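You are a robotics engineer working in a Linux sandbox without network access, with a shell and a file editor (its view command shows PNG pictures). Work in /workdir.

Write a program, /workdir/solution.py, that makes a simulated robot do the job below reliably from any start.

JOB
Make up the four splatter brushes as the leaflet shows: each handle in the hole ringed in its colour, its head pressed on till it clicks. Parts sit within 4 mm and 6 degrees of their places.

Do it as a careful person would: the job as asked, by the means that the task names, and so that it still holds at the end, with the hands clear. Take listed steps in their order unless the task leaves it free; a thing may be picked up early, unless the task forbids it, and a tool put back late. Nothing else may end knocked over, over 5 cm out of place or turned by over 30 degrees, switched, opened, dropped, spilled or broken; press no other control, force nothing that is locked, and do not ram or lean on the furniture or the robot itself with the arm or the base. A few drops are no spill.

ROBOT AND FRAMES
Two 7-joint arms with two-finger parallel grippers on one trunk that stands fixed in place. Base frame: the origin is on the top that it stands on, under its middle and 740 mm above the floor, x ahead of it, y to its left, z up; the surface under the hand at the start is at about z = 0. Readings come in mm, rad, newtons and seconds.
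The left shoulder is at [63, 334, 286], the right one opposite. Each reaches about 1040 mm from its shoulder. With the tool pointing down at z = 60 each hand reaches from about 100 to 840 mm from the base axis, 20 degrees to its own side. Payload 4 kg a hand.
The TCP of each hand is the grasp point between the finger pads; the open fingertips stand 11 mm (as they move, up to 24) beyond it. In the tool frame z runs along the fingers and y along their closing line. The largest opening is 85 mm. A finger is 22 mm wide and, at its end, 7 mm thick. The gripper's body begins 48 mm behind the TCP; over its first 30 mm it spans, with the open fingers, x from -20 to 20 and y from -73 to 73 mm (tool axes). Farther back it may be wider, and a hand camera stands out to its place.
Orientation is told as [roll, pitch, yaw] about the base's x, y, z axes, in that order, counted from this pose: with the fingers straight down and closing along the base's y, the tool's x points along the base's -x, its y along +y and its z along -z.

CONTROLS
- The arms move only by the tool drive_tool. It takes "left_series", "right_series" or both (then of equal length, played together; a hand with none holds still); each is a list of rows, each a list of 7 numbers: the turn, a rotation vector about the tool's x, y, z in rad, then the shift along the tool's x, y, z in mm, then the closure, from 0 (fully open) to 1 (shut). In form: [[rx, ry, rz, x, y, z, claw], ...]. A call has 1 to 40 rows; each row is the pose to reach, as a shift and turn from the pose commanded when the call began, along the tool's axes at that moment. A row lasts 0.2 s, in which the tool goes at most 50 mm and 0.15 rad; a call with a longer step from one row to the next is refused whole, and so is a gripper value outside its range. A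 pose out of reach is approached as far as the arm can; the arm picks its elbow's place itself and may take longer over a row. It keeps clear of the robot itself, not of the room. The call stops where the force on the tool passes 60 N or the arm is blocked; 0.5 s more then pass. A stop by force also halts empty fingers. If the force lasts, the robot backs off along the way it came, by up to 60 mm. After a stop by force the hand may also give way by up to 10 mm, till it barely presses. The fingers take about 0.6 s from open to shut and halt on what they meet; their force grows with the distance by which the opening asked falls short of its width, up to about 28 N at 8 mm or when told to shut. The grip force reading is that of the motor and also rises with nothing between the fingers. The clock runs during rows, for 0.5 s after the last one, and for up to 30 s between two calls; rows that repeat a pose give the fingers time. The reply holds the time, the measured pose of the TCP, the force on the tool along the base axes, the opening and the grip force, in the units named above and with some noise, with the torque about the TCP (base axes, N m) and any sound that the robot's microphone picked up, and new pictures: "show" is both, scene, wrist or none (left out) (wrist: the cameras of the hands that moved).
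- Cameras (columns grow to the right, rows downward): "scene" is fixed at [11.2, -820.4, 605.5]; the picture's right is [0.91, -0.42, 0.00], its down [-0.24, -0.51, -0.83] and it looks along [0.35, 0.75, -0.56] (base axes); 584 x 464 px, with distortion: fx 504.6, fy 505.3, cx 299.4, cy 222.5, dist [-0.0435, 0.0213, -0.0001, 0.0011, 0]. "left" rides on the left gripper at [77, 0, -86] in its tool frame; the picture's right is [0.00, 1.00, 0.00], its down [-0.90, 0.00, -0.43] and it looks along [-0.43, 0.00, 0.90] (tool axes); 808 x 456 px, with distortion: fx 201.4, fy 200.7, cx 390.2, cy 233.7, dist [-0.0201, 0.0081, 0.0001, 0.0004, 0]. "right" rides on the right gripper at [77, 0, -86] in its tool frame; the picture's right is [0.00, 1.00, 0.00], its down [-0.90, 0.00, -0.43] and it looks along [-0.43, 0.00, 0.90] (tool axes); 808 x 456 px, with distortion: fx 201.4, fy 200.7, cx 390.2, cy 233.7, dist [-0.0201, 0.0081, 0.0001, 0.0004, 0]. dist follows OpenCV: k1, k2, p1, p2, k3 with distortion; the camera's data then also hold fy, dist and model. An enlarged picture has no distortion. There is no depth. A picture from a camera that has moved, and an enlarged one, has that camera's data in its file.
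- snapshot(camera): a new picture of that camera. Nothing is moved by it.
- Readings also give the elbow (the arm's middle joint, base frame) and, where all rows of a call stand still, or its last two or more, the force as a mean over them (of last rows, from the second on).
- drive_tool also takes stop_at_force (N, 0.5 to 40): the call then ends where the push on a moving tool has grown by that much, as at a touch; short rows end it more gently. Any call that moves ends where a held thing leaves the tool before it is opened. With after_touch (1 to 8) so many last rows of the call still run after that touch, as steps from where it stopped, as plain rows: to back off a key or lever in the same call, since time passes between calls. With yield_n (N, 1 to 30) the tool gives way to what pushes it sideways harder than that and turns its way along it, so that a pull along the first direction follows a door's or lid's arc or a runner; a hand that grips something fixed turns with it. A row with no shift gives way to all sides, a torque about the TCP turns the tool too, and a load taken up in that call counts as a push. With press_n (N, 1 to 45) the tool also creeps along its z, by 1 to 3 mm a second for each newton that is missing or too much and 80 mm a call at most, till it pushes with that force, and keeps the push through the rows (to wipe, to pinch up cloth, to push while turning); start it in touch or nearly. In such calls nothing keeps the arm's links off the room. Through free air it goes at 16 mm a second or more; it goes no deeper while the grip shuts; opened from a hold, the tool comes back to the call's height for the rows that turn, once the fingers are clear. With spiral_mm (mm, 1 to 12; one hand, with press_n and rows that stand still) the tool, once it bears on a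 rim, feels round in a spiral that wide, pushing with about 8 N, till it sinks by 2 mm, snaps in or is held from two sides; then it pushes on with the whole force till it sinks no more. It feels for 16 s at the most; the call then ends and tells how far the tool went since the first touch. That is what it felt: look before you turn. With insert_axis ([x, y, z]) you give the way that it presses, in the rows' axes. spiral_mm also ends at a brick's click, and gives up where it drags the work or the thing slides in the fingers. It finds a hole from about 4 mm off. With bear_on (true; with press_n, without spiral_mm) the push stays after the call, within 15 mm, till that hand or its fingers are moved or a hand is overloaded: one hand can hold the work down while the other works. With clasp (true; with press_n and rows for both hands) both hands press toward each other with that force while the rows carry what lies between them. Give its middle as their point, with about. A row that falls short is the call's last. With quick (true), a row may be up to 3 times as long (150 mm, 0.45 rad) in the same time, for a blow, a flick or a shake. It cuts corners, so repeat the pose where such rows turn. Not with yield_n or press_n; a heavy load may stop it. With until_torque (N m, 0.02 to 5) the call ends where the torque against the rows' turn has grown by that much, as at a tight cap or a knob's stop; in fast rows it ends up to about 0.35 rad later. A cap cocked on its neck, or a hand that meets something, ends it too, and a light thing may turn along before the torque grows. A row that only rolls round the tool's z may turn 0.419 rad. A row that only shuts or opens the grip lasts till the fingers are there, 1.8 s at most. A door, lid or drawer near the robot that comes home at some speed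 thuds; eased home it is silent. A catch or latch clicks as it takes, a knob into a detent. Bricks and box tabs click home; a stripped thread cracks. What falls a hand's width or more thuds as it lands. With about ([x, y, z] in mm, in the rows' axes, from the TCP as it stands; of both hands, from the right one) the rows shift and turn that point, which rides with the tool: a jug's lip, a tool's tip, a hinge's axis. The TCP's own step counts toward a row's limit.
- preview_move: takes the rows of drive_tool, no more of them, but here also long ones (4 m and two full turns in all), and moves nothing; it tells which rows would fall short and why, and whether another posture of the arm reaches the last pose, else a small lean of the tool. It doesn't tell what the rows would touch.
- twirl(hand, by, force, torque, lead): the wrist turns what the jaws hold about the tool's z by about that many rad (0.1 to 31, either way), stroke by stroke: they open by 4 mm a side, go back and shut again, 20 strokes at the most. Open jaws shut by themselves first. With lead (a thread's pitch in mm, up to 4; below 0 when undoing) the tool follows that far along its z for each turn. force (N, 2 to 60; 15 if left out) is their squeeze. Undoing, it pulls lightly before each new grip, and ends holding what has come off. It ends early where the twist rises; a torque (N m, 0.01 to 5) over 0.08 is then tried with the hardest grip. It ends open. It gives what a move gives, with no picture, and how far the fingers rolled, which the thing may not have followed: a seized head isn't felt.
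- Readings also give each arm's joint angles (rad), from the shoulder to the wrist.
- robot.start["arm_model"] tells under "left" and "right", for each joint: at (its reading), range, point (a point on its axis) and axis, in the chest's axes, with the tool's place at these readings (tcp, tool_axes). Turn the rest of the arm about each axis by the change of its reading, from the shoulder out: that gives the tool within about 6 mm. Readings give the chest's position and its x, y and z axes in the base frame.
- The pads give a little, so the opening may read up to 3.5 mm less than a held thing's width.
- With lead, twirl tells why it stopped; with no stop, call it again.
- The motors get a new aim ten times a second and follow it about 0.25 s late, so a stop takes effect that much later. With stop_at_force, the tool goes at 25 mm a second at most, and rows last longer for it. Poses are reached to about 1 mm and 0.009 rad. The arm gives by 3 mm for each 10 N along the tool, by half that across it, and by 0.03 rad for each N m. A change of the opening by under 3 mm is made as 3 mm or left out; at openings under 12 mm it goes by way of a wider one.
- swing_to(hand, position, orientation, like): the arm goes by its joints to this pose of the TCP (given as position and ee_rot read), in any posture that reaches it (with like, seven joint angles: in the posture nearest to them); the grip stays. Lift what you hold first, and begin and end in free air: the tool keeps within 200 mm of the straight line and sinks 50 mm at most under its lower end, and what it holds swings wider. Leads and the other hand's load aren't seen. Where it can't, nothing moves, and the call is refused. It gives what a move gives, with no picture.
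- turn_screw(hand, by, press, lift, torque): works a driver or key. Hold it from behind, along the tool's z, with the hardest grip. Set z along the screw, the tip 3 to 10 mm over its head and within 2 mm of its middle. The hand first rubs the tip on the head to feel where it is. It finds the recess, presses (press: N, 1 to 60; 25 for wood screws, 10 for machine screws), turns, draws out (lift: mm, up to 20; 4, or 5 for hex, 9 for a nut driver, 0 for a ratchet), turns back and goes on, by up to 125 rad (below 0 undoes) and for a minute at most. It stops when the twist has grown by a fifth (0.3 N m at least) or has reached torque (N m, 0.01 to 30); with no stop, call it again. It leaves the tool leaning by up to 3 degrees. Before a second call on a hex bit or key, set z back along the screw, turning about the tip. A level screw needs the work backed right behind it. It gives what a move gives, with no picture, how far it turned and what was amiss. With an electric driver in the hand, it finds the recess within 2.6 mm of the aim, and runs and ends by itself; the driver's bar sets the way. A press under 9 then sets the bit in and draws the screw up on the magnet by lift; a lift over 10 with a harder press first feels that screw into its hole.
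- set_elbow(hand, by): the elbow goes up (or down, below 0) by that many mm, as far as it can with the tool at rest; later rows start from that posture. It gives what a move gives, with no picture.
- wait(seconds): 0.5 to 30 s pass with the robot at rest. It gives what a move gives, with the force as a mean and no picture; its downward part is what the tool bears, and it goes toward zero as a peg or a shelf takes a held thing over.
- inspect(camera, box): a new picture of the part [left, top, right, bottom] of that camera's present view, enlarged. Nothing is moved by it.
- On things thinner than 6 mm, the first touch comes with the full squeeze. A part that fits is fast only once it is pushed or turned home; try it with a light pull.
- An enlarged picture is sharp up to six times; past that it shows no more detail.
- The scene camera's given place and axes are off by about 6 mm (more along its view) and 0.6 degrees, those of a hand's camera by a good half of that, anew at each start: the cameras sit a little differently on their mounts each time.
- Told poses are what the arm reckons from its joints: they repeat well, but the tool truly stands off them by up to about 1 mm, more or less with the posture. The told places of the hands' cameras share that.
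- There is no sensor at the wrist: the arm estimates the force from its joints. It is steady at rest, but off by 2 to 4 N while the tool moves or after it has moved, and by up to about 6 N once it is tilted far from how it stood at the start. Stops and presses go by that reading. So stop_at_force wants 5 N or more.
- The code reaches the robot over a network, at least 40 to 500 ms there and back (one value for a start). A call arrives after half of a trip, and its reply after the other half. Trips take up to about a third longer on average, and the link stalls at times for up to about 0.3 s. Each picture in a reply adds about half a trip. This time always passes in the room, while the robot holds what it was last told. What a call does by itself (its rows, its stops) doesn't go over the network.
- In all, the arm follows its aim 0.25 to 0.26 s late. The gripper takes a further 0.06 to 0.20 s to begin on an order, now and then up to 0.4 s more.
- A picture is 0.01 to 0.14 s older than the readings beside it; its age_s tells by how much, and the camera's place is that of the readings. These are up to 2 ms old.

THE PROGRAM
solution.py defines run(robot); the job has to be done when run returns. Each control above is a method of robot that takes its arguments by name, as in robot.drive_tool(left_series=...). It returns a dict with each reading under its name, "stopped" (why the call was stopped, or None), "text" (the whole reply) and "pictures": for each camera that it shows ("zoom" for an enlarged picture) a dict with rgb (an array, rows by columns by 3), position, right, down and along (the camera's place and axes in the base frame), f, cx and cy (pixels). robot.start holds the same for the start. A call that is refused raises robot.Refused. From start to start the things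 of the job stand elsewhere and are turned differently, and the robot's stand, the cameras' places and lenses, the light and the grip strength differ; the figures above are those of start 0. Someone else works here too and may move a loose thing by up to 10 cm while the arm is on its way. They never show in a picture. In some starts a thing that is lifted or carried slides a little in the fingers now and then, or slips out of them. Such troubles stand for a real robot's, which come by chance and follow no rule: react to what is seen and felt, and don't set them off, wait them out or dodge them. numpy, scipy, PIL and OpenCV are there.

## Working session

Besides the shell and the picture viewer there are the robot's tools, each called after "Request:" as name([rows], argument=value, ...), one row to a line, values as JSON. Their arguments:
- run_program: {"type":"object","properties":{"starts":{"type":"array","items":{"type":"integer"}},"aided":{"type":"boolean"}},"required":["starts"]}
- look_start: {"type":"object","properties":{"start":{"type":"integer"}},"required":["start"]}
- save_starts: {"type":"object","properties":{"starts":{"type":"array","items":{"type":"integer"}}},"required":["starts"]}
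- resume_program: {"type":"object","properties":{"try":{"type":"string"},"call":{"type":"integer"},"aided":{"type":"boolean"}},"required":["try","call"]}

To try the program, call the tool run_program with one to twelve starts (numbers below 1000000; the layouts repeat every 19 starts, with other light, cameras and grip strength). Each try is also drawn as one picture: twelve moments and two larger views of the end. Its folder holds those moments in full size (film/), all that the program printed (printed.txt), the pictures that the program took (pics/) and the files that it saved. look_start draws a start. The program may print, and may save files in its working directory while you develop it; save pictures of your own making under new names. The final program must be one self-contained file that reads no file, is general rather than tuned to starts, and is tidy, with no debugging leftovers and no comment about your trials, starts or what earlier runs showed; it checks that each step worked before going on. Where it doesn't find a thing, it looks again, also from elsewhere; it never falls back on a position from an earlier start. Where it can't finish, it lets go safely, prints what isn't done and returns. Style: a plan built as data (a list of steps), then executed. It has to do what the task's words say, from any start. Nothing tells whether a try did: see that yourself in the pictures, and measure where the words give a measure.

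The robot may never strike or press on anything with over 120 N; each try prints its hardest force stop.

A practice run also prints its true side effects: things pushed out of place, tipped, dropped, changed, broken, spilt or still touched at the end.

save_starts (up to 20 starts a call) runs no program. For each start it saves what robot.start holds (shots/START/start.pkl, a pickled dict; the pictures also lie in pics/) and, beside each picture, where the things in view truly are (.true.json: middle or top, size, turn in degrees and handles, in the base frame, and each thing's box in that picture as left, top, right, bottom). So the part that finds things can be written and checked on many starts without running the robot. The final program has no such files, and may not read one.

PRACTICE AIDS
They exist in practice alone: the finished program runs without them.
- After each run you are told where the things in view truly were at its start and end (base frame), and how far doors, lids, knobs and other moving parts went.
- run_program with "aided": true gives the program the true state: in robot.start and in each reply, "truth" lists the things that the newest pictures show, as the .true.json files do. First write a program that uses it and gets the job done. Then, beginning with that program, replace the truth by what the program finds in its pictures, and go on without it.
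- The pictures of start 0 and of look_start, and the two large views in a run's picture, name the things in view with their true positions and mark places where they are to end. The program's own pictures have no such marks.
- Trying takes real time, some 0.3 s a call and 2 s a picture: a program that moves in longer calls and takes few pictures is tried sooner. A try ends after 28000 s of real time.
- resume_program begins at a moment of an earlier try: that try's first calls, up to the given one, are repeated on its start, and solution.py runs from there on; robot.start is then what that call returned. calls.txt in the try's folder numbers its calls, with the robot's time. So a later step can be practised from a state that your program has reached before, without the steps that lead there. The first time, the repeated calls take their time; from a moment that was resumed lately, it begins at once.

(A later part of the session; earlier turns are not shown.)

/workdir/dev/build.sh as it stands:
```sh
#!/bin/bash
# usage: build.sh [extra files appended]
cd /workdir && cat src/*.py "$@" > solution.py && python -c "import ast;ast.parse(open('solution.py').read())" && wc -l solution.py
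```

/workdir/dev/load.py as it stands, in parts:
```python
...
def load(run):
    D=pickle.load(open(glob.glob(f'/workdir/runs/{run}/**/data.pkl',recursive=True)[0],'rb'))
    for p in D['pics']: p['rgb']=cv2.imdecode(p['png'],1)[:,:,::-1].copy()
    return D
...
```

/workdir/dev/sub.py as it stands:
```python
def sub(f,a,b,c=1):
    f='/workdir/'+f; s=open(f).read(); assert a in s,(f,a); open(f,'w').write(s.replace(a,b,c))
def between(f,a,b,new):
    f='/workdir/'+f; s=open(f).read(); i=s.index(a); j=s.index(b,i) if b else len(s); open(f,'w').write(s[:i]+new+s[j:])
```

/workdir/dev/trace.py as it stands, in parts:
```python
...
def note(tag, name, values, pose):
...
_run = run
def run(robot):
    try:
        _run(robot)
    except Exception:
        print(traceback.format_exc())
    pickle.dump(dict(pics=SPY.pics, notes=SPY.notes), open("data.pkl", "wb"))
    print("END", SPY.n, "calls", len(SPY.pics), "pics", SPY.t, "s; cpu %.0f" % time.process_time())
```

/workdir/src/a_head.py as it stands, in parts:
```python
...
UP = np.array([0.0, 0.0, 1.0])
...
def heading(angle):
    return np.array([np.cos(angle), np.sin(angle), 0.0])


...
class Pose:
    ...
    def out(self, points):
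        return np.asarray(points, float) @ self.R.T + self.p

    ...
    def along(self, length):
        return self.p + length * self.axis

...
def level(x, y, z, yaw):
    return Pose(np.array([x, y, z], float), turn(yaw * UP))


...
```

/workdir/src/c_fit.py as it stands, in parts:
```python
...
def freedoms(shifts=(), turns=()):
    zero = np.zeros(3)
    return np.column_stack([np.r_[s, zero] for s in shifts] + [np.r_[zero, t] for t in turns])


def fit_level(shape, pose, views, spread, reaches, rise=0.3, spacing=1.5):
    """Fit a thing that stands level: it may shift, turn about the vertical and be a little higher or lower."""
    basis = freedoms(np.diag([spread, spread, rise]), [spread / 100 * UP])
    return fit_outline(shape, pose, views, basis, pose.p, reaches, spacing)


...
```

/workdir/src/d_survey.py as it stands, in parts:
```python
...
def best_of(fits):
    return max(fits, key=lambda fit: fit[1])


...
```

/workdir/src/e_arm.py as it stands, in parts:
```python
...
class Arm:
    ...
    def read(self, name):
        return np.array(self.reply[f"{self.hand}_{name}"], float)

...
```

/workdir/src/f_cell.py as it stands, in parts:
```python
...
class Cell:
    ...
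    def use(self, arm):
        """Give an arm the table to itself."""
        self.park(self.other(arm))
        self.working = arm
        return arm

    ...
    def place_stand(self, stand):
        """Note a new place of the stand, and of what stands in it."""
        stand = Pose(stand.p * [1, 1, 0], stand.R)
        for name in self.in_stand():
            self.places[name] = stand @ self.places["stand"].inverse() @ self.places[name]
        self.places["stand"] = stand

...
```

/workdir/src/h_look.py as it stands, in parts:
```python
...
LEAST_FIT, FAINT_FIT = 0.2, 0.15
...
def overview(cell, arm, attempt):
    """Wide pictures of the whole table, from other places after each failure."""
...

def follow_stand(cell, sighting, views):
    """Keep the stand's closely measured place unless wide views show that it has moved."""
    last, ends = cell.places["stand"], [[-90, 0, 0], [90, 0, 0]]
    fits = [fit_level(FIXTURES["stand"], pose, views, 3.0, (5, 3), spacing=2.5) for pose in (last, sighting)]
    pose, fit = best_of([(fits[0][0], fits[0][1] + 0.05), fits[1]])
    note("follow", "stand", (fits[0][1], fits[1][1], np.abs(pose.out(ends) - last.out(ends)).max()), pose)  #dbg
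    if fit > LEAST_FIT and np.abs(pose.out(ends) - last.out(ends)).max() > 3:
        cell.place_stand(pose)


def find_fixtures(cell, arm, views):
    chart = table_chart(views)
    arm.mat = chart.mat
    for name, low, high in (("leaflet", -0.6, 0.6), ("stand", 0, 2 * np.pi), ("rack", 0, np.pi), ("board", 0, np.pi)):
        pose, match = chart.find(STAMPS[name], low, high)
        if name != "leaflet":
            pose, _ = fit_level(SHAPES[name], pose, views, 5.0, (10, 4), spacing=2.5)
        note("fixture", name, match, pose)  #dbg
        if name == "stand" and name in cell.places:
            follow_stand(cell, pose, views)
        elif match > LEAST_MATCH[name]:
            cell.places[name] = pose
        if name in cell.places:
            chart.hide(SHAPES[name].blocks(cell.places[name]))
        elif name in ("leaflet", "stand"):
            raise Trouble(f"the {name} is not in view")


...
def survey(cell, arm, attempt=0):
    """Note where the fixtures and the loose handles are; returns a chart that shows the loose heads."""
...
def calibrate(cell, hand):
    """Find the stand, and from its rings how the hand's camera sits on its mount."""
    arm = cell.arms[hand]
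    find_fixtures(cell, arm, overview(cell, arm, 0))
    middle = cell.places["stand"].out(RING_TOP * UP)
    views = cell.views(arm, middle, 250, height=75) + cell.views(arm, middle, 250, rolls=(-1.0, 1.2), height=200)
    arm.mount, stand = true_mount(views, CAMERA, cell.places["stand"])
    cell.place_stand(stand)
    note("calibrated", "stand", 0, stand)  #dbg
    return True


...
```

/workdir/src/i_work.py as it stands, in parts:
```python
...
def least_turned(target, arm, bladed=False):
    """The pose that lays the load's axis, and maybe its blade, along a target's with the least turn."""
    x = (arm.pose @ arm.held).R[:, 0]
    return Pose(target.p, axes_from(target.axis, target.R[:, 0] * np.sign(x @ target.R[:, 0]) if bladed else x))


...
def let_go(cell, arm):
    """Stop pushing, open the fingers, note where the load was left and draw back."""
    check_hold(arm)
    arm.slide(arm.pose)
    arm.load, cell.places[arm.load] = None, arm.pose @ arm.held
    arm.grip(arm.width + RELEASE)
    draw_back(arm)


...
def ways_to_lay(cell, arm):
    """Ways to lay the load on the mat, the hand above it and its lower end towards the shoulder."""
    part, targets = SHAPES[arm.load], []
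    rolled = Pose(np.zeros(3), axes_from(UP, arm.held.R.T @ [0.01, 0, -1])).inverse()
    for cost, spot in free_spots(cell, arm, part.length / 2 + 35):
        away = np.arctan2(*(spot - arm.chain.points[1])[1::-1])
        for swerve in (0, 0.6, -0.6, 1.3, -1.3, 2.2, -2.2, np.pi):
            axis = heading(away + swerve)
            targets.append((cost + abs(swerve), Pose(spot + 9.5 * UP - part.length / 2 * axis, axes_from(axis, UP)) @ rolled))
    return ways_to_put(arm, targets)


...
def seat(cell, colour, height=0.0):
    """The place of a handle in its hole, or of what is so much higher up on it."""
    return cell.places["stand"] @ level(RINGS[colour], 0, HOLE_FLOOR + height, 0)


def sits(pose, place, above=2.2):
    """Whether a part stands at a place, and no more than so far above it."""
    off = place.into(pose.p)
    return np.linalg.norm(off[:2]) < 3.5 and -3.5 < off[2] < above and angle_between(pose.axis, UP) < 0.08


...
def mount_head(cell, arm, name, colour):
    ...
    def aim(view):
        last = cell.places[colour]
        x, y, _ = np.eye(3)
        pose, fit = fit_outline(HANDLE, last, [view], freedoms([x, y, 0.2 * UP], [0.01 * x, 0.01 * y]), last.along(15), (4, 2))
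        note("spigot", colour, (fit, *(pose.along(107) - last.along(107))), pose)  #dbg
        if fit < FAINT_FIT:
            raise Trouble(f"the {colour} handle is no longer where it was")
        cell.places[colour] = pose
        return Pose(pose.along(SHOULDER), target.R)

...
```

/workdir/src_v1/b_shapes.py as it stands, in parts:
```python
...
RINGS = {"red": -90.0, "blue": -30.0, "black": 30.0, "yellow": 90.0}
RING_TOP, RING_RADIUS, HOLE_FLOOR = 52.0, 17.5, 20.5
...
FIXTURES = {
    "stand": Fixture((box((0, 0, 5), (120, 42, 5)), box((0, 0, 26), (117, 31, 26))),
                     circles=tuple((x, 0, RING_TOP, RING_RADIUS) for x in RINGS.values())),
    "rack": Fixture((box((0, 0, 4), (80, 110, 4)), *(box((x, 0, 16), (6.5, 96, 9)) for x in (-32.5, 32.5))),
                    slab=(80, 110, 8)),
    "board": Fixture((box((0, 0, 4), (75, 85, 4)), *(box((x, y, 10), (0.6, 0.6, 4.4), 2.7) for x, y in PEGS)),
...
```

Request:
run_program(starts=[0], aided=true)

```text
start 0: the program ran to its end; ended at 186 s after 70 calls; force stops 0; side effects: none; picture: runs/028_start0/film.png
truly, at the start (base frame, mm): brush stand middle [359.0, -95.0, 26.0], turned 77.0 degrees; red brush handle middle [415.0, 154.0, 25.0], turned 158.0 degrees; blue brush handle middle [318.0, 192.0, 25.0], turned 158.0 degrees; black brush handle middle [463.0, 135.0, 25.0], turned 158.0 degrees; yellow brush handle middle [366.0, 173.0, 25.0], turned 158.0 degrees; flat brush head middle [316.0, -303.0, 7.0], turned -123.0 degrees; stencil brush head middle [388.0, -374.0, 17.0], turned 150.0 degrees; fan brush head middle [497.0, -367.0, 13.0], turned 83.0 degrees; round brush head middle [316.0, -464.0, 7.0], turned 139.0 degrees; brush head board middle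 [405.0, -382.0, 9.0], turned -64.0 degrees; brush leaflet middle [652.0, -36.0, 133.0], turned -93.0 degrees; handle board middle [390.0, 163.0, 13.0], turned -112.0 degrees
truly, at the end (base frame, mm): brush stand middle [359.0, -95.0, 26.0], turned 77.0 degrees; red brush handle middle [339.0, -182.0, 74.0], turned -97.0 degrees; blue brush handle middle [318.0, 192.0, 25.0], turned 158.0 degrees; black brush handle middle [463.0, 135.0, 25.0], turned 158.0 degrees; yellow brush handle middle [366.0, 173.0, 25.0], turned 158.0 degrees; flat brush head middle [316.0, -303.0, 7.0], turned -123.0 degrees; stencil brush head middle [388.0, -374.0, 17.0], turned 150.0 degrees; fan brush head middle [497.0, -367.0, 13.0], turned 83.0 degrees; round brush head middle [316.0, -464.0, 7.0], turned 139.0 degrees; brush head board middle [405.0, -382.0, 9.0], turned -64.0 degrees; brush leaflet middle [652.0, -36.0, 133.0], turned -93.0 degrees; handle board middle [390.0, 163.0, 13.0], turned -112.0 degrees
 -0.7 -0.9] true tilt 90 yaw 158.0
[54 p18 152s] pregrasp red [ 0.58  1.    0.4  28.   -0.4  -0.11 -0.64] at [414.1 154.   24. ] tilt 89.2 yaw -20.9 err [-0.9  0.  -1. ] true tilt 90 yaw 158.0
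[56 p18 157s] shut red [13.9 -1.7 -0.4 -0.2] at [414.1 154.   24. ] tilt 89.2 yaw -20.9 err [-0.9  0.  -1. ] true tilt 90 yaw 159.0
[62 p19 171s] gauge red [ 0.78  0.78 -0.16 -0.1   0.69 -0.06] at [ 339.3 -183.7  132.1] tilt 0.1 yaw 0.1 err [ 1.3 -2.7  1.1] true tilt 1 yaw -96.0
   slide 63 [  0.48  -1.56 -18.27] left [ 0.18 -1.16 -0.37] [-0.   -0.19 -0.07] [-0.2 -0.6  0.7]
   slide 65 [ -0.22   0.94 -43.57] left [-0.32  0.14 -2.67] [0.12 0.22 0.04] [-1.4  1.4  6.2]
[65 p19 177s] insert red [-0.33 -1.4   1.4   6.2 ] at [ 340.2 -185.5   73.5] tilt 0.2 yaw 0.1 err [ 1.2 -2.5 -0.5] true tilt 1 yaw -97.0
Traceback (most recent call last):
  File "solution.py", line 1676, in run
    _run(robot)
    ~~~~^^^^^^^
  File "solution.py", line 1618, in run
    undone = list(itertools.dropwhile(lambda step: carry_out(cell, step), PLAN))
  File "solution.py", line 1618, in <lambda>
    undone = list(itertools.dropwhile(lambda step: carry_out(cell, step), PLAN))
                                                   ~~~~~~~~~^^^^^^^^^^^^
  File "solution.py", line 1590, in carry_out
    if step.move(cell, *step.details):
       ~~~~~~~~~^^^^^^^^^^^^^^^^^^^^^
  File "solution.py", line 1524, in set_handle
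    elif sits(locate(cell, cell.arms["left"], colour, seat(cell, colour)), seat(cell, colour)):
              ~~~~~~^^^^^^^^^^^^^^^^^^^^^^^^^^^^^^^^^^^^^^^^^^^^^^^^^^^^^
  File "solution.py", line 1220, in locate
    chart = survey(cell, cell.other(arm) if attempt == 2 else arm, attempt)
  File "solution.py", line 1108, in survey
    views = overview(cell, arm, attempt)
  File "solution.py", line 1059, in overview
    cell.go(arm, [Way((down_at(spot, 0, -arm.side * lean),), 20 * lean) for lean in (0, 0.3, 0.5)])
    ~~~~~~~^^^^^^^^^^^^^^^^^^^^^^^^^^^^^^^^^^^^^^^^^^^^^^^^^^^^^^^^^^^^^^^^^^^^^^^^^^^^^^^^^^^^^^^^
  File "solution.py", line 940, in go
    way, posture = choose(arm, ways, self.obstacles(arm, without), margin)
                                     ~~~~~~~~~~~~~~^^^^^^^^^^^^^^
  File "solution.py", line 932, in obstacles
    return self.things(without) + self.other(arm).blocks()
           ~~~~~~~~~~~^^^^^^^^^
  File "solution.py", line 928, in things
    for block in SHAPES[name].blocks(pose)]
                 ~~~~~~^^^^^^
KeyError: None

END 70 calls 20 pics 185.5 s; cpu 18
```

```bash
cd /workdir && python - <<'EOF'
exec(open('/workdir/dev/sub.py').read())
sub('src/i_work.py', "    arm.load, cell.places[arm.load] = None, arm.pose @ arm.held\n", "    cell.places[arm.load], arm.load = arm.pose @ arm.held, None\n")
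EOF
dev/build.sh dev/trace.py; head -8 runs/028_start0/printed.txt | cut -c1-200
```

```text
1680 solution.py
[24 p6 66s] calibrated stand 0.0 at [359.9 -95.5  -0.1] tilt 0.0 yaw 76.9 err [ 0.9 -0.5] true tilt 0 yaw 77.0
[32 p8 80s] follow stand [0.28 0.29 5.43] at [ 358.2 -100.8   -0. ] tilt 0.0 yaw 77.2 err [-0.8 -5.8] true tilt 0 yaw 77.0
[42 p13 113s] calibrated stand 0.0 at [358.6 -95.9   0. ] tilt 0.0 yaw 77.5 err [-0.4 -0.9] true tilt 0 yaw 77.0
[47 p15 122s] follow stand [0.26 0.26 2.36] at [356.6 -96.5  -0. ] tilt 0.0 yaw 77.3 err [-2.4 -1.5] true tilt 0 yaw 77.0
[51 p17 142s] examine red [0.59 1.   1.  ] at [414.2 153.3  24.1] tilt 89.2 yaw -21.0 err [-0.8 -0.7 -0.9] true tilt 90 yaw 158.0
[54 p18 152s] pregrasp red [ 0.58  1.    0.4  28.   -0.4  -0.11 -0.64] at [414.1 154.   24. ] tilt 89.2 yaw -20.9 err [-0.9  0.  -1. ] true tilt 90 yaw 158.0
[56 p18 157s] shut red [13.9 -1.7 -0.4 -0.2] at [414.1 154.   24. ] tilt 89.2 yaw -20.9 err [-0.9  0.  -1. ] true tilt 90 yaw 159.0
[62 p19 171s] gauge red [ 0.78  0.78 -0.16 -0.1   0.69 -0.06] at [ 339.3 -183.7  132.1] tilt 0.1 yaw 0.1 err [ 1.3 -2.7  1.1] true tilt 1 yaw -96.0
```

Request:
run_program(starts=[0], aided=true)

```text
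start 0: the program ran to its end; ended at 1688 s after 661 calls; force stops 0; side effects: none; picture: runs/029_start0/film.png
truly, at the start (base frame, mm): brush stand middle [359.0, -95.0, 26.0], turned 77.0 degrees; red brush handle middle [415.0, 154.0, 25.0], turned 158.0 degrees; blue brush handle middle [318.0, 192.0, 25.0], turned 158.0 degrees; black brush handle middle [463.0, 135.0, 25.0], turned 158.0 degrees; yellow brush handle middle [366.0, 173.0, 25.0], turned 158.0 degrees; flat brush head middle [316.0, -303.0, 7.0], turned -123.0 degrees; stencil brush head middle [388.0, -374.0, 17.0], turned 150.0 degrees; fan brush head middle [497.0, -367.0, 13.0], turned 83.0 degrees; round brush head middle [316.0, -464.0, 7.0], turned 139.0 degrees; brush head board middle [405.0, -382.0, 9.0], turned -64.0 degrees; brush leaflet middle [652.0, -36.0, 133.0], turned -93.0 degrees; handle board middle [390.0, 163.0, 13.0], turned -112.0 degrees
truly, at the end (base frame, mm): brush stand middle [359.0, -95.0, 26.0], turned 77.0 degrees; red brush handle middle [339.0, -182.0, 74.0], turned -7.0 degrees; blue brush handle middle [353.0, -124.0, 74.0], turned -57.0 degrees; black brush handle middle [367.0, -65.0, 74.0], turned -140.0 degrees; yellow brush handle middle [380.0, -7.0, 74.0], turned -117.0 degrees; flat brush head middle [339.0, -183.0, 143.0], turned -104.0 degrees; stencil brush head middle [353.0, -124.0, 141.0], turned 170.0 degrees; fan brush head middle [473.0, -160.0, 7.0], turned 117.0 degrees; round brush head middle [316.0, -464.0, 7.0], turned 139.0 degrees
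2 1528s] pregrasp fan [ 0.43 -1.    0.   28.   -0.26  0.11 -0.03] at [ 470.9 -159.8    7.8] tilt 96.6 yaw 111.9 err [-0.1 -1.8  0.8] true tilt 96 yaw 112.0
   slide 593 [ -4.69  -2.14 -44.42] left [-0.19  0.86  0.88] [-0.01  0.03 -0.37] [-0.1  1.2 -1.2]
[595 p132 1533s] shut fan [17.1 -0.2  2.   1. ] at [ 470.9 -159.8    7.8] tilt 96.6 yaw 111.9 err [-0.1 -1.8 -0.2] true tilt 95 yaw 111.0
[599 p133 1540s] gauge fan [ 0.5   0.48 -0.11  0.22  0.19  1.24] at [ 470.6 -160.6   60.3] tilt 88.8 yaw 112.8 err [-0.4 -1.6  0.3] true tilt 88 yaw 113.0
[601 p133 1546s] down fan [-0.41  0.5   1.9   0.7 ] at [ 471.3 -159.6    9.2] tilt 89.7 yaw 113.2 err [ 0.3 -1.6  0.2] true tilt 89 yaw 113.0
[615 p136 1576s] spot fan [0.43 0.29] at [ 472.2 -154.7    8. ] tilt 96.0 yaw 109.4 err [ 0.2 -0.7  1. ] true tilt 96 yaw 110.0
[619 p137 1591s] pregrasp fan [ 0.44 -1.    0.   28.    0.03  0.09  0.05] at [ 472.2 -154.5    8.1] tilt 96.0 yaw 109.6 err [ 0.2 -0.5  1.1] true tilt 96 yaw 110.0
[621 p137 1595s] shut fan [17.1  0.1  3.4 -1.3] at [ 472.2 -154.5    8.1] tilt 96.0 yaw 109.6 err [-0.8 -0.5  0.1] true tilt 95 yaw 110.0
[625 p138 1602s] gauge fan [0.5  0.48 0.36 0.19 0.35 1.07] at [ 470.3 -160.8   59.8] tilt 88.8 yaw 113.0 err [ 0.3 -1.8 -0.2] true tilt 89 yaw 113.0
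[627 p138 1608s] down fan [-0.47  3.3   1.1  -0.2 ] at [ 470.4 -160.4    9.1] tilt 89.9 yaw 113.1 err [ 0.4 -1.4  0.1] true tilt 90 yaw 113.0
[641 p141 1638s] spot fan [0.37 0.21] at [ 471.3 -159.6    7.4] tilt 96.5 yaw 114.4 err [-0.7 -0.6  0.4] true tilt 96 yaw 115.0
[645 p142 1653s] pregrasp fan [ 0.42 -1.    0.   28.   -0.62 -0.02 -0.33] at [ 471.3 -160.2    7.6] tilt 96.5 yaw 114.5 err [-0.7 -1.2  0.6] true tilt 96 yaw 115.0
[647 p142 1658s] shut fan [17.1  0.3  1.7  0. ] at [ 471.3 -160.2    7.6] tilt 96.5 yaw 114.5 err [-0.7 -3.2 -1.4] true tilt 95 yaw 116.0
   slide 650 [ -0.13  -0.39 -40.43] left [0.07 1.11 0.47] [-0.13  0.31  0.09] [1.4 2.  0.9]
[652 p143 1666s] gauge fan [ 0.48  0.45 -0.34  0.12 -0.56  0.67] at [ 469.6 -159.1   60.1] tilt 89.4 yaw 113.3 err [-1.4 -1.1 -0.9] true tilt 88 yaw 113.0
[654 p143 1672s] down fan [-1.78 -1.6   0.9   1.8 ] at [ 469.8 -159.4    7.7] tilt 90.2 yaw 113.4 err [-1.2 -1.4 -1.3] true tilt 89 yaw 114.0
Not done: press the fan head onto the black handle
Not done: press the round head onto the yellow handle
Not done: check the flat brush once more
Not done: check the stencil brush once more
Not done: check the fan brush once more
END 661 calls 144 pics 1687.6 s; cpu 144
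```

```bash
cd /workdir && grep -v "^   slide" runs/029_start0/printed.txt | cut -c1-190 | head -95
```

```text
[24 p6 65s] calibrated stand 0.0 at [360.  -95.5  -0.1] tilt 0.0 yaw 76.9 err [ 1.  -0.5] true tilt 0 yaw 77.0
[32 p8 79s] follow stand [0.28 0.28 5.75] at [ 357.9 -101.1   -0. ] tilt 0.0 yaw 77.2 err [-1.1 -6.1] true tilt 0 yaw 77.0
[42 p13 111s] calibrated stand 0.0 at [358.6 -95.9  -0. ] tilt 0.0 yaw 77.5 err [-0.4 -0.9] true tilt 0 yaw 77.0
[47 p15 120s] follow stand [0.26 0.25 2.62] at [356.3 -96.4  -0. ] tilt 0.0 yaw 77.3 err [-2.7 -1.4] true tilt 0 yaw 77.0
[51 p17 141s] examine red [0.55 1.   1.  ] at [414.4 153.5  24.3] tilt 89.4 yaw -20.8 err [-0.6 -0.5 -0.7] true tilt 90 yaw 158.0
[55 p18 151s] pregrasp red [ 0.62  1.    1.23 28.   -0.65 -0.21 -0.32] at [413.8 154.1  24.1] tilt 89.4 yaw -21.0 err [-1.2  0.1 -0.9] true tilt 90 yaw 158.0
[57 p18 156s] shut red [13.9 -2.9 -1.2 -0.1] at [413.8 154.1  24.1] tilt 89.4 yaw -21.0 err [-0.2  0.1 -0.9] true tilt 90 yaw 158.0
[62 p19 172s] gauge red [ 0.82  0.81 -0.49 -0.02  0.83 -0.18] at [ 340.7 -183.5  131.9] tilt 0.2 yaw 90.0 err [ 1.7  0.5 -1.1] true tilt 1 yaw -7.0
[64 p19 178s] insert red [-1.04 -1.9  -0.8   3.8 ] at [ 341.  -182.7   72.9] tilt 0.4 yaw 90.0 err [ 2.   0.3 -1.1] true tilt 1 yaw -6.0
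[77 p22 207s] upright red 0.29 at [ 338.4 -183.4   73.8] tilt 0.6 yaw 90.0 err [-0.6 -0.4 -0.2] true tilt 0 yaw -6.0
[82 p24 219s] examine blue [0.46 1.   1.  ] at [317.8 191.8  24.6] tilt 89.4 yaw -20.9 err [-0.2 -0.2 -0.4] true tilt 90 yaw 158.0
[86 p25 231s] pregrasp blue [ 0.54  1.    1.95 28.   -0.46 -0.07 -1.02] at [317.4 193.1  24.5] tilt 89.4 yaw -21.2 err [-0.6  1.1 -0.5] true tilt 90 yaw 158.0
[88 p25 235s] shut blue [13.6 -1.7 -1.1 -0.5] at [317.4 193.1  24.5] tilt 89.4 yaw -21.2 err [ 0.4  0.1 -1.5] true tilt 90 yaw 158.0
[93 p26 248s] gauge blue [ 0.74  0.74  0.22 -0.04  0.55 -0.04] at [ 353.5 -123.7  131.3] tilt 0.3 yaw 44.9 err [ 1.5  0.3 -0.7] true tilt 0 yaw -57.0
[95 p26 254s] insert blue [-0.84 -0.8   0.3   3.5 ] at [ 354.2 -124.4   73.1] tilt 0.4 yaw 44.8 err [ 2.2 -0.4  0.1] true tilt 0 yaw -57.0
[107 p29 283s] upright blue 0.28 at [ 351.6 -125.1   73.8] tilt 0.6 yaw 44.8 err [-0.4 -1.1 -0.2] true tilt 0 yaw -57.0
[111 p31 294s] examine black [0.46 1.   1.  ] at [462.8 134.3  24.3] tilt 89.6 yaw -20.9 err [-0.2 -0.7 -0.7] true tilt 90 yaw 158.0
[115 p32 311s] pregrasp black [ 0.36  1.    0.4  28.   -0.38 -0.16 -0.41] at [462.5 134.9  24.2] tilt 89.6 yaw -20.9 err [-0.5 -0.1 -0.8] true tilt 90 yaw 158.0
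[117 p32 315s] shut black [13.9 -2.1 -0.5  0.1] at [462.5 134.9  24.2] tilt 89.6 yaw -20.9 err [-0.5 -0.1 -0.8] true tilt 90 yaw 158.0
[122 p33 328s] gauge black [ 0.81  0.81 -0.54 -0.34  1.06 -0.71] at [366.1 -65.9 131.2] tilt 0.8 yaw -44.6 err [ 0.1 -1.9  0.2] true tilt 1 yaw -140.0
[124 p33 333s] insert black [ 0.01 -0.3   0.3   6.3 ] at [366.3 -67.3  73.8] tilt 0.2 yaw -44.7 err [ 0.3 -1.3  0.8] true tilt 1 yaw -140.0
[136 p36 361s] upright black 0.29 at [366.  -66.5  73.7] tilt 0.4 yaw -44.7 err [-1.  -1.5 -0.3] true tilt 0 yaw -140.0
[140 p38 373s] examine yellow [0.51 1.   1.  ] at [366.4 172.3  24.5] tilt 89.0 yaw -20.8 err [-0.6 -0.7 -0.5] true tilt 90 yaw 158.0
[143 p39 382s] pregrasp yellow [ 0.46  1.    0.4  28.   -0.7  -0.11 -0.39] at [365.8 172.9  24.4] tilt 89.0 yaw -20.9 err [-1.2 -0.1 -0.6] true tilt 90 yaw 158.0
[146 p39 388s] shut yellow [13.9 -2.1 -1.   0.4] at [365.8 172.9  24.4] tilt 89.0 yaw -20.9 err [-1.2 -0.1 -0.6] true tilt 90 yaw 159.0
[151 p40 401s] gauge yellow [ 0.64  0.64 -0.51  0.07  1.15 -0.75] at [379.   -8.8 131.3] tilt 0.6 yaw -22.5 err [ 1.  -1.8  0.3] true tilt 1 yaw -117.0
[153 p40 406s] insert yellow [-0.29  0.2  -2.    7.  ] at [380.1  -9.6  73.7] tilt 0.6 yaw -22.3 err [ 1.1 -1.6 -0.3] true tilt 1 yaw -117.0
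[165 p43 435s] upright yellow 0.26 at [379.3  -8.4  73.6] tilt 0.5 yaw -22.3 err [-0.7 -1.4 -0.4] true tilt 0 yaw -117.0
[175 p45 451s] follow stand [0.59 0.59 1.1 ] at [359.5 -96.8   0. ] tilt 0.0 yaw 76.8 err [ 0.5 -1.8] true tilt 0 yaw 77.0
[183 p48 475s] spot stencil [-0.06  0.36  0.29  0.17] at [ 388.1 -375.    17.5] tilt 91.0 yaw -120.8 err [ 0.1 -1.   0.5] true tilt 91 yaw 150.0
[190 p51 499s] spot flat [ 0.44 -0.09  0.03 -0.15] at [ 316.  -303.4    7.5] tilt 98.6 yaw 56.7 err [ 0.  -0.4  0.5] true tilt 99 yaw -123.0
[197 p54 526s] spot round [-0.06  0.28  0.34  0.46] at [ 315.5 -464.3    7. ] tilt 98.2 yaw 165.0 err [-0.5 -0.3 -0. ] true tilt 98 yaw 139.0
[203 p57 549s] spot fan [0.01 0.27 0.37 0.24] at [ 496.3 -368.2   13. ] tilt 112.2 yaw 81.7 err [-0.7 -1.2  0. ] true tilt 111 yaw 83.0
[210 p60 572s] spot flat [ 0.49 -0.05  0.07 -0.09] at [ 316.  -303.3    7.2] tilt 98.6 yaw 57.0 err [ 0.  -0.3  0.2] true tilt 99 yaw -123.0
[213 p61 587s] pregrasp flat [ 0.4  -1.    0.57 28.   -0.5  -0.03  0.46] at [ 316.2 -303.8    7.2] tilt 98.6 yaw 57.3 err [ 0.2 -0.8  0.2] true tilt 99 yaw -123.0
[215 p61 592s] shut flat [17.7 -1.   2.2 -0.1] at [ 316.2 -303.8    7.2] tilt 98.6 yaw 57.3 err [ 0.2 -0.8  0.2] true tilt 98 yaw -124.0
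[220 p62 608s] gauge flat [ 0.33  0.34 -0.27 -0.14 -0.02 -0.24] at [ 470.2 -159.8   76.6] tilt 0.5 yaw 179.7 err [ 0.2 -0.8  0.6] true tilt 1 yaw -2.0
[222 p62 614s] down flat [ 0.4 -1.3  2.7  2.2] at [ 471.1 -160.6   28.2] tilt 0.2 yaw 179.8 err [ 0.1 -1.6  0.2] true tilt 1 yaw -2.0
[234 p65 642s] upright flat 0.33 at [ 470.8 -160.2   27.7] tilt 0.4 yaw -180.0 err [ 0.8 -1.2 -0.3] true tilt 0 yaw -2.0
[237 p66 651s] pregrasp flat [ 0.35 -1.    0.   28.   -0.19  0.16  0.01] at [ 471.  -160.4   27.7] tilt 0.4 yaw -179.9 err [ 1.  -1.4 -0.3] true tilt 0 yaw -2.0
[239 p66 657s] shut flat [ 4.9 -0.3  1.4 -0.1] at [ 471.  -160.4   27.7] tilt 0.4 yaw -179.9 err [ 2.  -0.4 -0.3] true tilt 0 yaw 0.0
[243 p67 668s] gauge flat [ 0.35  0.34 -0.91  0.08 -0.96  0.11] at [ 340.4 -183.8  175.4] tilt 0.2 yaw 77.0 err [ 0.4 -0.8  0.4] true tilt 0 yaw -103.0
[243 p67 668s] spigot red [0.3  1.32 1.37 0.03] at [ 339.5 -184.3   73.8] tilt 1.0 yaw 89.3 err [ 0.5 -1.3 -0.2] true tilt 0 yaw -6.0
[245 p67 673s] mount flat [ 4.71 -0.7   2.    1.1 ] at [ 339.7 -183.7  147.9] tilt 0.2 yaw 77.0 err [-0.3 -0.7 -0.1] true tilt 0 yaw -103.0
[249 p67 679s] press flat [ 1.   4.   4.9 -0.3  0.  10.1] at [ 339.9 -183.1  143.2] tilt 0.2 yaw 77.0 err [-0.1 -1.1  0.2] true tilt 1 yaw -103.0
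[260 p70 703s] upright flat 0.32 at [ 339.7 -183.1  142.8] tilt 0.3 yaw 75.8 err [ 0.7 -0.1 -0.2] true tilt 1 yaw -104.0
[266 p73 721s] spot stencil [0.39 0.31 0.19] at [ 388.2 -374.9   16.6] tilt 90.7 yaw -120.5 err [ 0.2 -0.9 -0.4] true tilt 91 yaw 150.0
[275 p74 755s] pregrasp stencil [ 0.31  1.    0.   28.   -1.18  0.03  0.04] at [ 388.5 -374.3   16.6] tilt 90.7 yaw -119.6 err [ 0.5 -0.3 -0.4] true tilt 91 yaw 150.0
[278 p74 760s] shut stencil [18.3 -2.3 -0.5  0.3] at [ 388.5 -374.3   16.6] tilt 90.7 yaw -119.6 err [ 0.5 -0.3 -1.4] true tilt 91 yaw 76.0
[284 p75 776s] gauge stencil [ 0.39  0.39 -1.07  0.01 -0.39 -0.02] at [ 249.7 -279.7   75.8] tilt 0.5 yaw 45.0 err [ 0.7  0.3 -2.2] true tilt 1 yaw 137.0
[286 p75 782s] down stencil [-1.84  0.7  -1.3   0.  ] at [ 251.3 -281.3   24. ] tilt 0.3 yaw 45.1 err [ 1.3 -0.3 -2. ] true tilt 1 yaw 137.0
[304 p78 826s] upright stencil 0.31 at [ 251.7 -282.8   26. ] tilt 0.2 yaw 45.1 err [-0.3 -0.8  0. ] true tilt 0 yaw 138.0
[314 p79 857s] pregrasp stencil [ 0.34  1.    0.   32.   -0.43  0.64 -0.03] at [ 251.  -282.7   26. ] tilt 0.2 yaw 45.1 err [-1.  -0.7  0. ] true tilt 0 yaw 138.0
[316 p79 861s] shut stencil [18.3 -2.1  0.2  0.8] at [ 251.  -282.7   26. ] tilt 0.2 yaw 45.1 err [ 1.  -0.7  0. ] true tilt 2 yaw 138.0
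[321 p80 871s] gauge stencil [ 0.41  0.39  0.36  0.16 -0.55 -0.46] at [ 352.9 -125.9  173.9] tilt 0.8 yaw 77.1 err [-0.1 -0.9 -0.1] true tilt 1 yaw 170.0
[321 p80 871s] spigot blue [ 0.3  -0.05  1.96  0.02] at [ 351.6 -125.7   73.8] tilt 0.9 yaw 44.1 err [-0.4 -1.7 -0.2] true tilt 0 yaw -57.0
[323 p80 876s] mount stencil [ 5.2 -1.2 -1.4  2. ] at [ 352.7 -125.8  146.4] tilt 0.1 yaw 77.1 err [-0.3 -0.8  0.4] true tilt 1 yaw 170.0
[328 p80 883s] press stencil [ 1.   5.  18.3 -1.5 -1.6 11.6] at [ 352.9 -126.3  140.9] tilt 0.4 yaw 77.1 err [-0.1 -0.3 -0.1] true tilt 1 yaw 170.0
[345 p83 919s] upright stencil 0.31 at [ 353.1 -124.8  141.1] tilt 0.3 yaw 77.1 err [ 0.1 -0.8  0.1] true tilt 0 yaw 170.0
[352 p86 937s] spot fan [0.44 0.28] at [ 496.4 -368.4   13.4] tilt 111.7 yaw 81.3 err [-0.6 -1.4  0.4] true tilt 111 yaw 83.0
[355 p87 951s] pregrasp fan [ 0.44 -1.    0.   28.   -0.06 -0.01 -0.22] at [ 496.3 -368.4   13.5] tilt 111.7 yaw 81.4 err [-0.7 -1.4  0.5] true tilt 111 yaw 83.0
[357 p87 955s] shut fan [17.1  1.   1.4 -0.4] at [ 496.3 -368.4   13.5] tilt 111.7 yaw 81.4 err [-0.7 -1.4 -0.5] true tilt 110 yaw 84.0
[361 p88 963s] gauge fan [ 0.47  0.44 -0.21  0.21 -0.06  1.14] at [ 469.6 -160.8   59.5] tilt 88.8 yaw 112.6 err [-0.4 -1.8 -0.5] true tilt 88 yaw 112.0
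[363 p88 969s] down fan [-0.63  0.9   1.2   0.8 ] at [ 470.1 -159.4    8.8] tilt 90.3 yaw 113.0 err [ 0.1 -1.4 -0.2] true tilt 90 yaw 113.0
[377 p91 999s] spot fan [0.39 0.27] at [ 472.9 -162.7    7.7] tilt 96.7 yaw 116.5 err [-0.1 -0.7  0.7] true tilt 96 yaw 116.0
[381 p92 1016s] pregrasp fan [ 0.42 -1.    0.   28.   -0.23  0.08 -0.05] at [ 472.9 -162.9    7.8] tilt 96.7 yaw 116.8 err [-0.1 -0.9  0.8] true tilt 96 yaw 116.0
[383 p92 1020s] shut fan [17.1  0.5  1.   0.4] at [ 472.9 -162.9    7.8] tilt 96.7 yaw 116.8 err [-0.1 -0.9 -1.2] true tilt 95 yaw 116.0
[387 p93 1027s] gauge fan [ 0.47  0.44 -0.47  0.19 -0.37  0.9 ] at [ 469.7 -159.9   59.8] tilt 89.1 yaw 113.5 err [-0.3 -1.9 -0.2] true tilt 88 yaw 114.0
[389 p93 1033s] down fan [-0.86 -0.3  -0.2  -0.6 ] at [ 470.6 -159.6    8.7] tilt 89.9 yaw 113.4 err [-0.4 -1.6 -0.3] true tilt 89 yaw 114.0
[403 p96 1064s] spot fan [0.39 0.24] at [ 470.4 -153.3    7.7] tilt 96.6 yaw 110.3 err [-0.6 -1.3  0.7] true tilt 96 yaw 111.0
[407 p97 1080s] pregrasp fan [ 0.42 -1.    0.   28.   -0.24  0.04 -0.02] at [ 470.4 -153.5    7.8] tilt 96.6 yaw 110.3 err [-0.6 -1.5  0.8] true tilt 96 yaw 111.0
[409 p97 1084s] shut fan [17.1  0.   2.1 -0.8] at [ 470.4 -153.5    7.8] tilt 96.6 yaw 110.3 err [-0.6 -1.5 -1.2] true tilt 93 yaw 110.0
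[413 p98 1091s] gauge fan [ 0.47  0.45 -0.49  0.15  0.68  3.19] at [ 469.5 -160.7   60.5] tilt 86.9 yaw 112.5 err [-0.5 -1.7 -0.5] true tilt 86 yaw 111.0
[415 p98 1097s] down fan [-0.9 -0.8 -0.5  0.4] at [ 469.8 -160.     8.6] tilt 90.1 yaw 113.1 err [-0.2 -2.  -0.4] true tilt 89 yaw 113.0
[429 p101 1128s] spot fan [0.42 0.3 ] at [ 472.8 -163.5    7.8] tilt 96.7 yaw 116.5 err [-0.2 -1.5  0.8] true tilt 96 yaw 116.0
[433 p102 1144s] pregrasp fan [ 0.42 -1.    0.   28.   -0.25  0.07 -0.12] at [ 472.8 -163.8    7.9] tilt 96.7 yaw 116.5 err [-0.2 -1.8  0.9] true tilt 96 yaw 116.0
[435 p102 1149s] shut fan [17.7 -0.4  2.5  0.8] at [ 472.8 -163.8    7.9] tilt 96.7 yaw 116.5 err [-1.2  0.2 -1.1] true tilt 94 yaw 115.0
[439 p103 1155s] gauge fan [ 0.49  0.49 -0.75  0.21 -0.35  1.52] at [ 469.8 -161.    60.6] tilt 88.4 yaw 113.0 err [-0.2 -2.  -0.4] true tilt 88 yaw 114.0
[441 p103 1162s] down fan [-0.99 -0.2   1.6   0.1 ] at [ 469.9 -159.9    8.6] tilt 89.8 yaw 113.4 err [-0.1 -1.9 -0.4] true tilt 89 yaw 114.0
[455 p106 1192s] spot fan [0.38 0.27] at [ 471.4 -158.7    7.9] tilt 96.7 yaw 112.6 err [-0.6 -1.7  0.9] true tilt 96 yaw 112.0
[459 p107 1208s] pregrasp fan [ 0.42 -1.    0.   28.   -0.46  0.12  0.38] at [ 471.9 -158.9    7.9] tilt 96.7 yaw 112.8 err [-0.1 -1.9  0.9] true tilt 96 yaw 112.0
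[461 p107 1212s] shut fan [17.1  0.1  1.1 -1. ] at [ 471.9 -158.9    7.9] tilt 96.7 yaw 112.8 err [-0.1 -0.9 -0.1] true tilt 91 yaw 114.0
[465 p108 1219s] gauge fan [0.42 0.45 0.19 0.18 0.89 6.34] at [ 469.7 -159.8   61.3] tilt 83.5 yaw 114.4 err [ 0.7 -0.8  1.3] true tilt 84 yaw 116.0
[467 p108 1225s] down fan [ 0.36 -0.4   1.2   1.1 ] at [ 470.2 -159.    10. ] tilt 89.4 yaw 113.1 err [ 0.2 -1.   1. ] true tilt 90 yaw 113.0
[481 p111 1256s] spot fan [0.47 0.31] at [ 469.2 -153.     7.7] tilt 96.2 yaw 109.2 err [ 0.2 -1.   0.7] true tilt 96 yaw 110.0
[485 p112 1271s] pregrasp fan [ 0.43 -1.    0.   28.   -0.27  0.04 -0.2 ] at [ 469.1 -153.2    7.8] tilt 96.2 yaw 109.4 err [ 0.1 -1.2  0.8] true tilt 96 yaw 110.0
[488 p112 1276s] shut fan [16.8  2.1  2.7 -2.1] at [ 469.1 -153.2    7.8] tilt 96.2 yaw 109.4 err [-0.9 -1.2 -0.2] true tilt 93 yaw 109.0
[492 p113 1283s] gauge fan [0.48 0.48 0.15 0.15 0.89 2.57] at [ 469.9 -159.7   60.1] tilt 87.3 yaw 112.3 err [-0.1 -1.7 -0.9] true tilt 87 yaw 112.0
[494 p113 1289s] down fan [-0.64 -0.1   1.7  -1.2 ] at [ 469.9 -158.8    8.9] tilt 90.0 yaw 113.4 err [-0.1 -1.8 -0.1] true tilt 89 yaw 113.0
[509 p116 1321s] spot fan [0.44 0.31] at [ 473.5 -161.1    7.8] tilt 96.8 yaw 117.5 err [ 0.5 -1.1  0.8] true tilt 96 yaw 117.0
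[513 p117 1337s] pregrasp fan [ 0.42 -1.    0.   28.   -0.28  0.07  0.05] at [ 473.6 -161.2    7.9] tilt 96.8 yaw 117.7 err [ 0.6 -1.2  0.9] true tilt 96 yaw 117.0
[515 p117 1342s] shut fan [17.1  2.8  0.6 -0.9] at [ 473.6 -161.2    7.9] tilt 96.8 yaw 117.7 err [-0.4 -1.2 -1.1] true tilt 94 yaw 117.0
[519 p118 1348s] gauge fan [ 0.47  0.46 -0.84  0.2   0.03  1.99] at [ 468.9 -161.    59.9] tilt 88.0 yaw 113.2 err [-1.1 -1.  -0.1] true tilt 87 yaw 114.0
[521 p118 1354s] down fan [-0.85  1.2   1.2   1.6 ] at [ 470.3 -160.5    8.7] tilt 90.0 yaw 113.0 err [-0.7 -1.5 -0.3] true tilt 89 yaw 114.0
[535 p121 1385s] spot fan [0.39 0.24] at [ 469.9 -156.     7.6] tilt 96.2 yaw -69.1 err [ 0.9 -1.   0.6] true tilt 96 yaw 110.0
```

```bash
cd /workdir && python - <<'EOF'
exec(open('/workdir/dev/sub.py').read())
sub('src/i_work.py', "the hand above it and its lower end towards the shoulder", "the hand above it and its upper end towards the shoulder")
sub('src/i_work.py', "away = np.arctan2(*(spot - arm.chain.points[1])[1::-1])", "inward = np.arctan2(*(arm.chain.points[1] - spot)[1::-1])")
sub('src/i_work.py', "(0, 0.6, -0.6, 1.3, -1.3, 2.2, -2.2, np.pi):\n            axis = heading(away + swerve)\n            targets.append((cost + abs(swerve),",
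    "(0.3, -0.3, 0.9, -0.9, 1.5, -1.5, 2.3, -2.3):\n            axis = heading(inward + swerve)\n            targets.append((cost + swerve ** 2,")
sub('src/i_work.py', "np.linalg.norm(off[:2]) < 3.5 and", "np.linalg.norm(off[:2]) < 7 and")
sub('src/i_work.py', '''        cell.place_stand(stand)
        return least_turned(seat(cell, colour), arm)
''', '''        hole = stand @ level(RINGS[colour], 0, HOLE_FLOOR, 0)
        if np.linalg.norm(hole.p - seat(cell, colour).p) > 4:
            cell.place_stand(stand)
        return least_turned(hole, arm)
''')
sub('src/i_work.py', "freedoms([x, y, 0.2 * UP], [0.01 * x, 0.01 * y]), last.along(15), (4, 2))", "basis, last.along(15), (5, 2))")
sub('src/i_work.py', '''        x, y, _ = np.eye(3)
''', '''        basis = freedoms(np.diag([1.5, 1.5, 0.2]), 0.008 * np.eye(3)[:2])
''')
between('src/h_look.py', "def follow_stand", "def find_fixtures", '''def follow_stand(cell, arm, sighting, views):
    """Keep the stand's known place unless wide views show it elsewhere; then measure it from close by."""
    last, ends = cell.places["stand"], [[-90, 0, 0], [90, 0, 0]]
    fits = [fit_level(FIXTURES["stand"], pose, views, 3.0, (5, 3), spacing=2.5) for pose in (last, sighting)]
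    pose, fit = best_of([(fits[0][0], fits[0][1] + 0.05), fits[1]])
    note("follow", "stand", (fits[0][1], fits[1][1], np.abs(pose.out(ends) - last.out(ends)).max()), pose)  #dbg
    if fit > FAINT_FIT and np.abs(pose.out(ends) - last.out(ends)).max() > 4:
        cell.place_stand(pose)
        views = cell.views(arm, pose.out(RING_TOP * UP), 250, height=150)
        cell.place_stand(fit_level(FIXTURES["stand"], pose, views, 3.0, (6, 3))[0])


''')
sub('src/h_look.py', "follow_stand(cell, pose, views)", "follow_stand(cell, arm, pose, views)")
sub('src/h_look.py', '''    arm = cell.arms[hand]
    find_fixtures(cell, arm, overview(cell, arm, 0))
''', '''    arm = cell.use(cell.arms[hand])
    if "stand" not in cell.places or "leaflet" not in cell.places:
        survey(cell, arm)
''')
EOF
grep -n "arm.mat" src/*.py
```

```text
src/h_look.py:50:    arm.mat = chart.mat
src/h_look.py:104:    chart = Chart(views, point[0] + steps, point[1] + steps, arm.mat)
src/h_look.py:116:    body, spigot = (colours(tint_along(pose, views, *stretch) - arm.mat) for stretch in ((10, 85), (98, 104)))
src/h_look.py:125:    off = (tint_along(pose, views, 36, 45) - arm.mat - HAIR_TINTS[name]) / [0.5, 0.12, 0.14]
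```

```bash
cd /workdir && python - <<'EOF'
exec(open('/workdir/dev/sub.py').read())
sub('src/h_look.py', '''    arm = cell.use(cell.arms[hand])
    if "stand" not in cell.places or "leaflet" not in cell.places:
        survey(cell, arm)
''', '''    arm = cell.arms[hand]
    cell.places.pop("stand", None)
    find_fixtures(cell, arm, overview(cell, arm, 0))
''')
sub('src/h_look.py', "    cell.place_stand(stand)\n    note(\"calibrated\"", "    cell.place_stand(stand)\n    note(\"calibrated\"")
# keep the printed tail short: details go to a file
sub('dev/trace.py', "def run(robot):\n    try:", '''import sys, builtins
LOG = open("log.txt", "w"); BRIEF = []
def print(*a, **k):
    builtins.print(*a, file=LOG); LOG.flush()
    s = " ".join(map(str, a))
    if s.startswith(("Trouble", "Not done", "END", "Traceback", "REFUSED", "   STOPPED", "All four")): builtins.print("[%d] %s" % (SPY.n, s[-600:]))
def run(robot):
    try:''')
EOF
cat > dev/res.py <<'EOF'
"""Final truth of aided runs against the stand, from data.pkl."""
import sys, glob, pickle, numpy as np
for r in sys.argv[1:]:
    d=glob.glob('/workdir/runs/%03d_*'%int(r))[0]; D=pickle.load(open(d+'/data.pkl','rb')); T=D['pics'][-1]['truth']
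    s=T['stand']; out=[]
    for h,c in (("flat","red"),("stencil","blue"),("fan","black"),("round","yellow")):
        out.append("%s z%.0f/%.0f t%d%s"%(h,T[h]['centre'][2],T[c]['centre'][2],T[h]['tilt']," y%+d"%((T[h]['yaw']-s['yaw']+90)%180-90) if h in('flat','fan') else ""))
    print(d.split('/')[-1],"; ".join(out))
EOF
dev/build.sh dev/trace.py
```

```text
1691 solution.py
```

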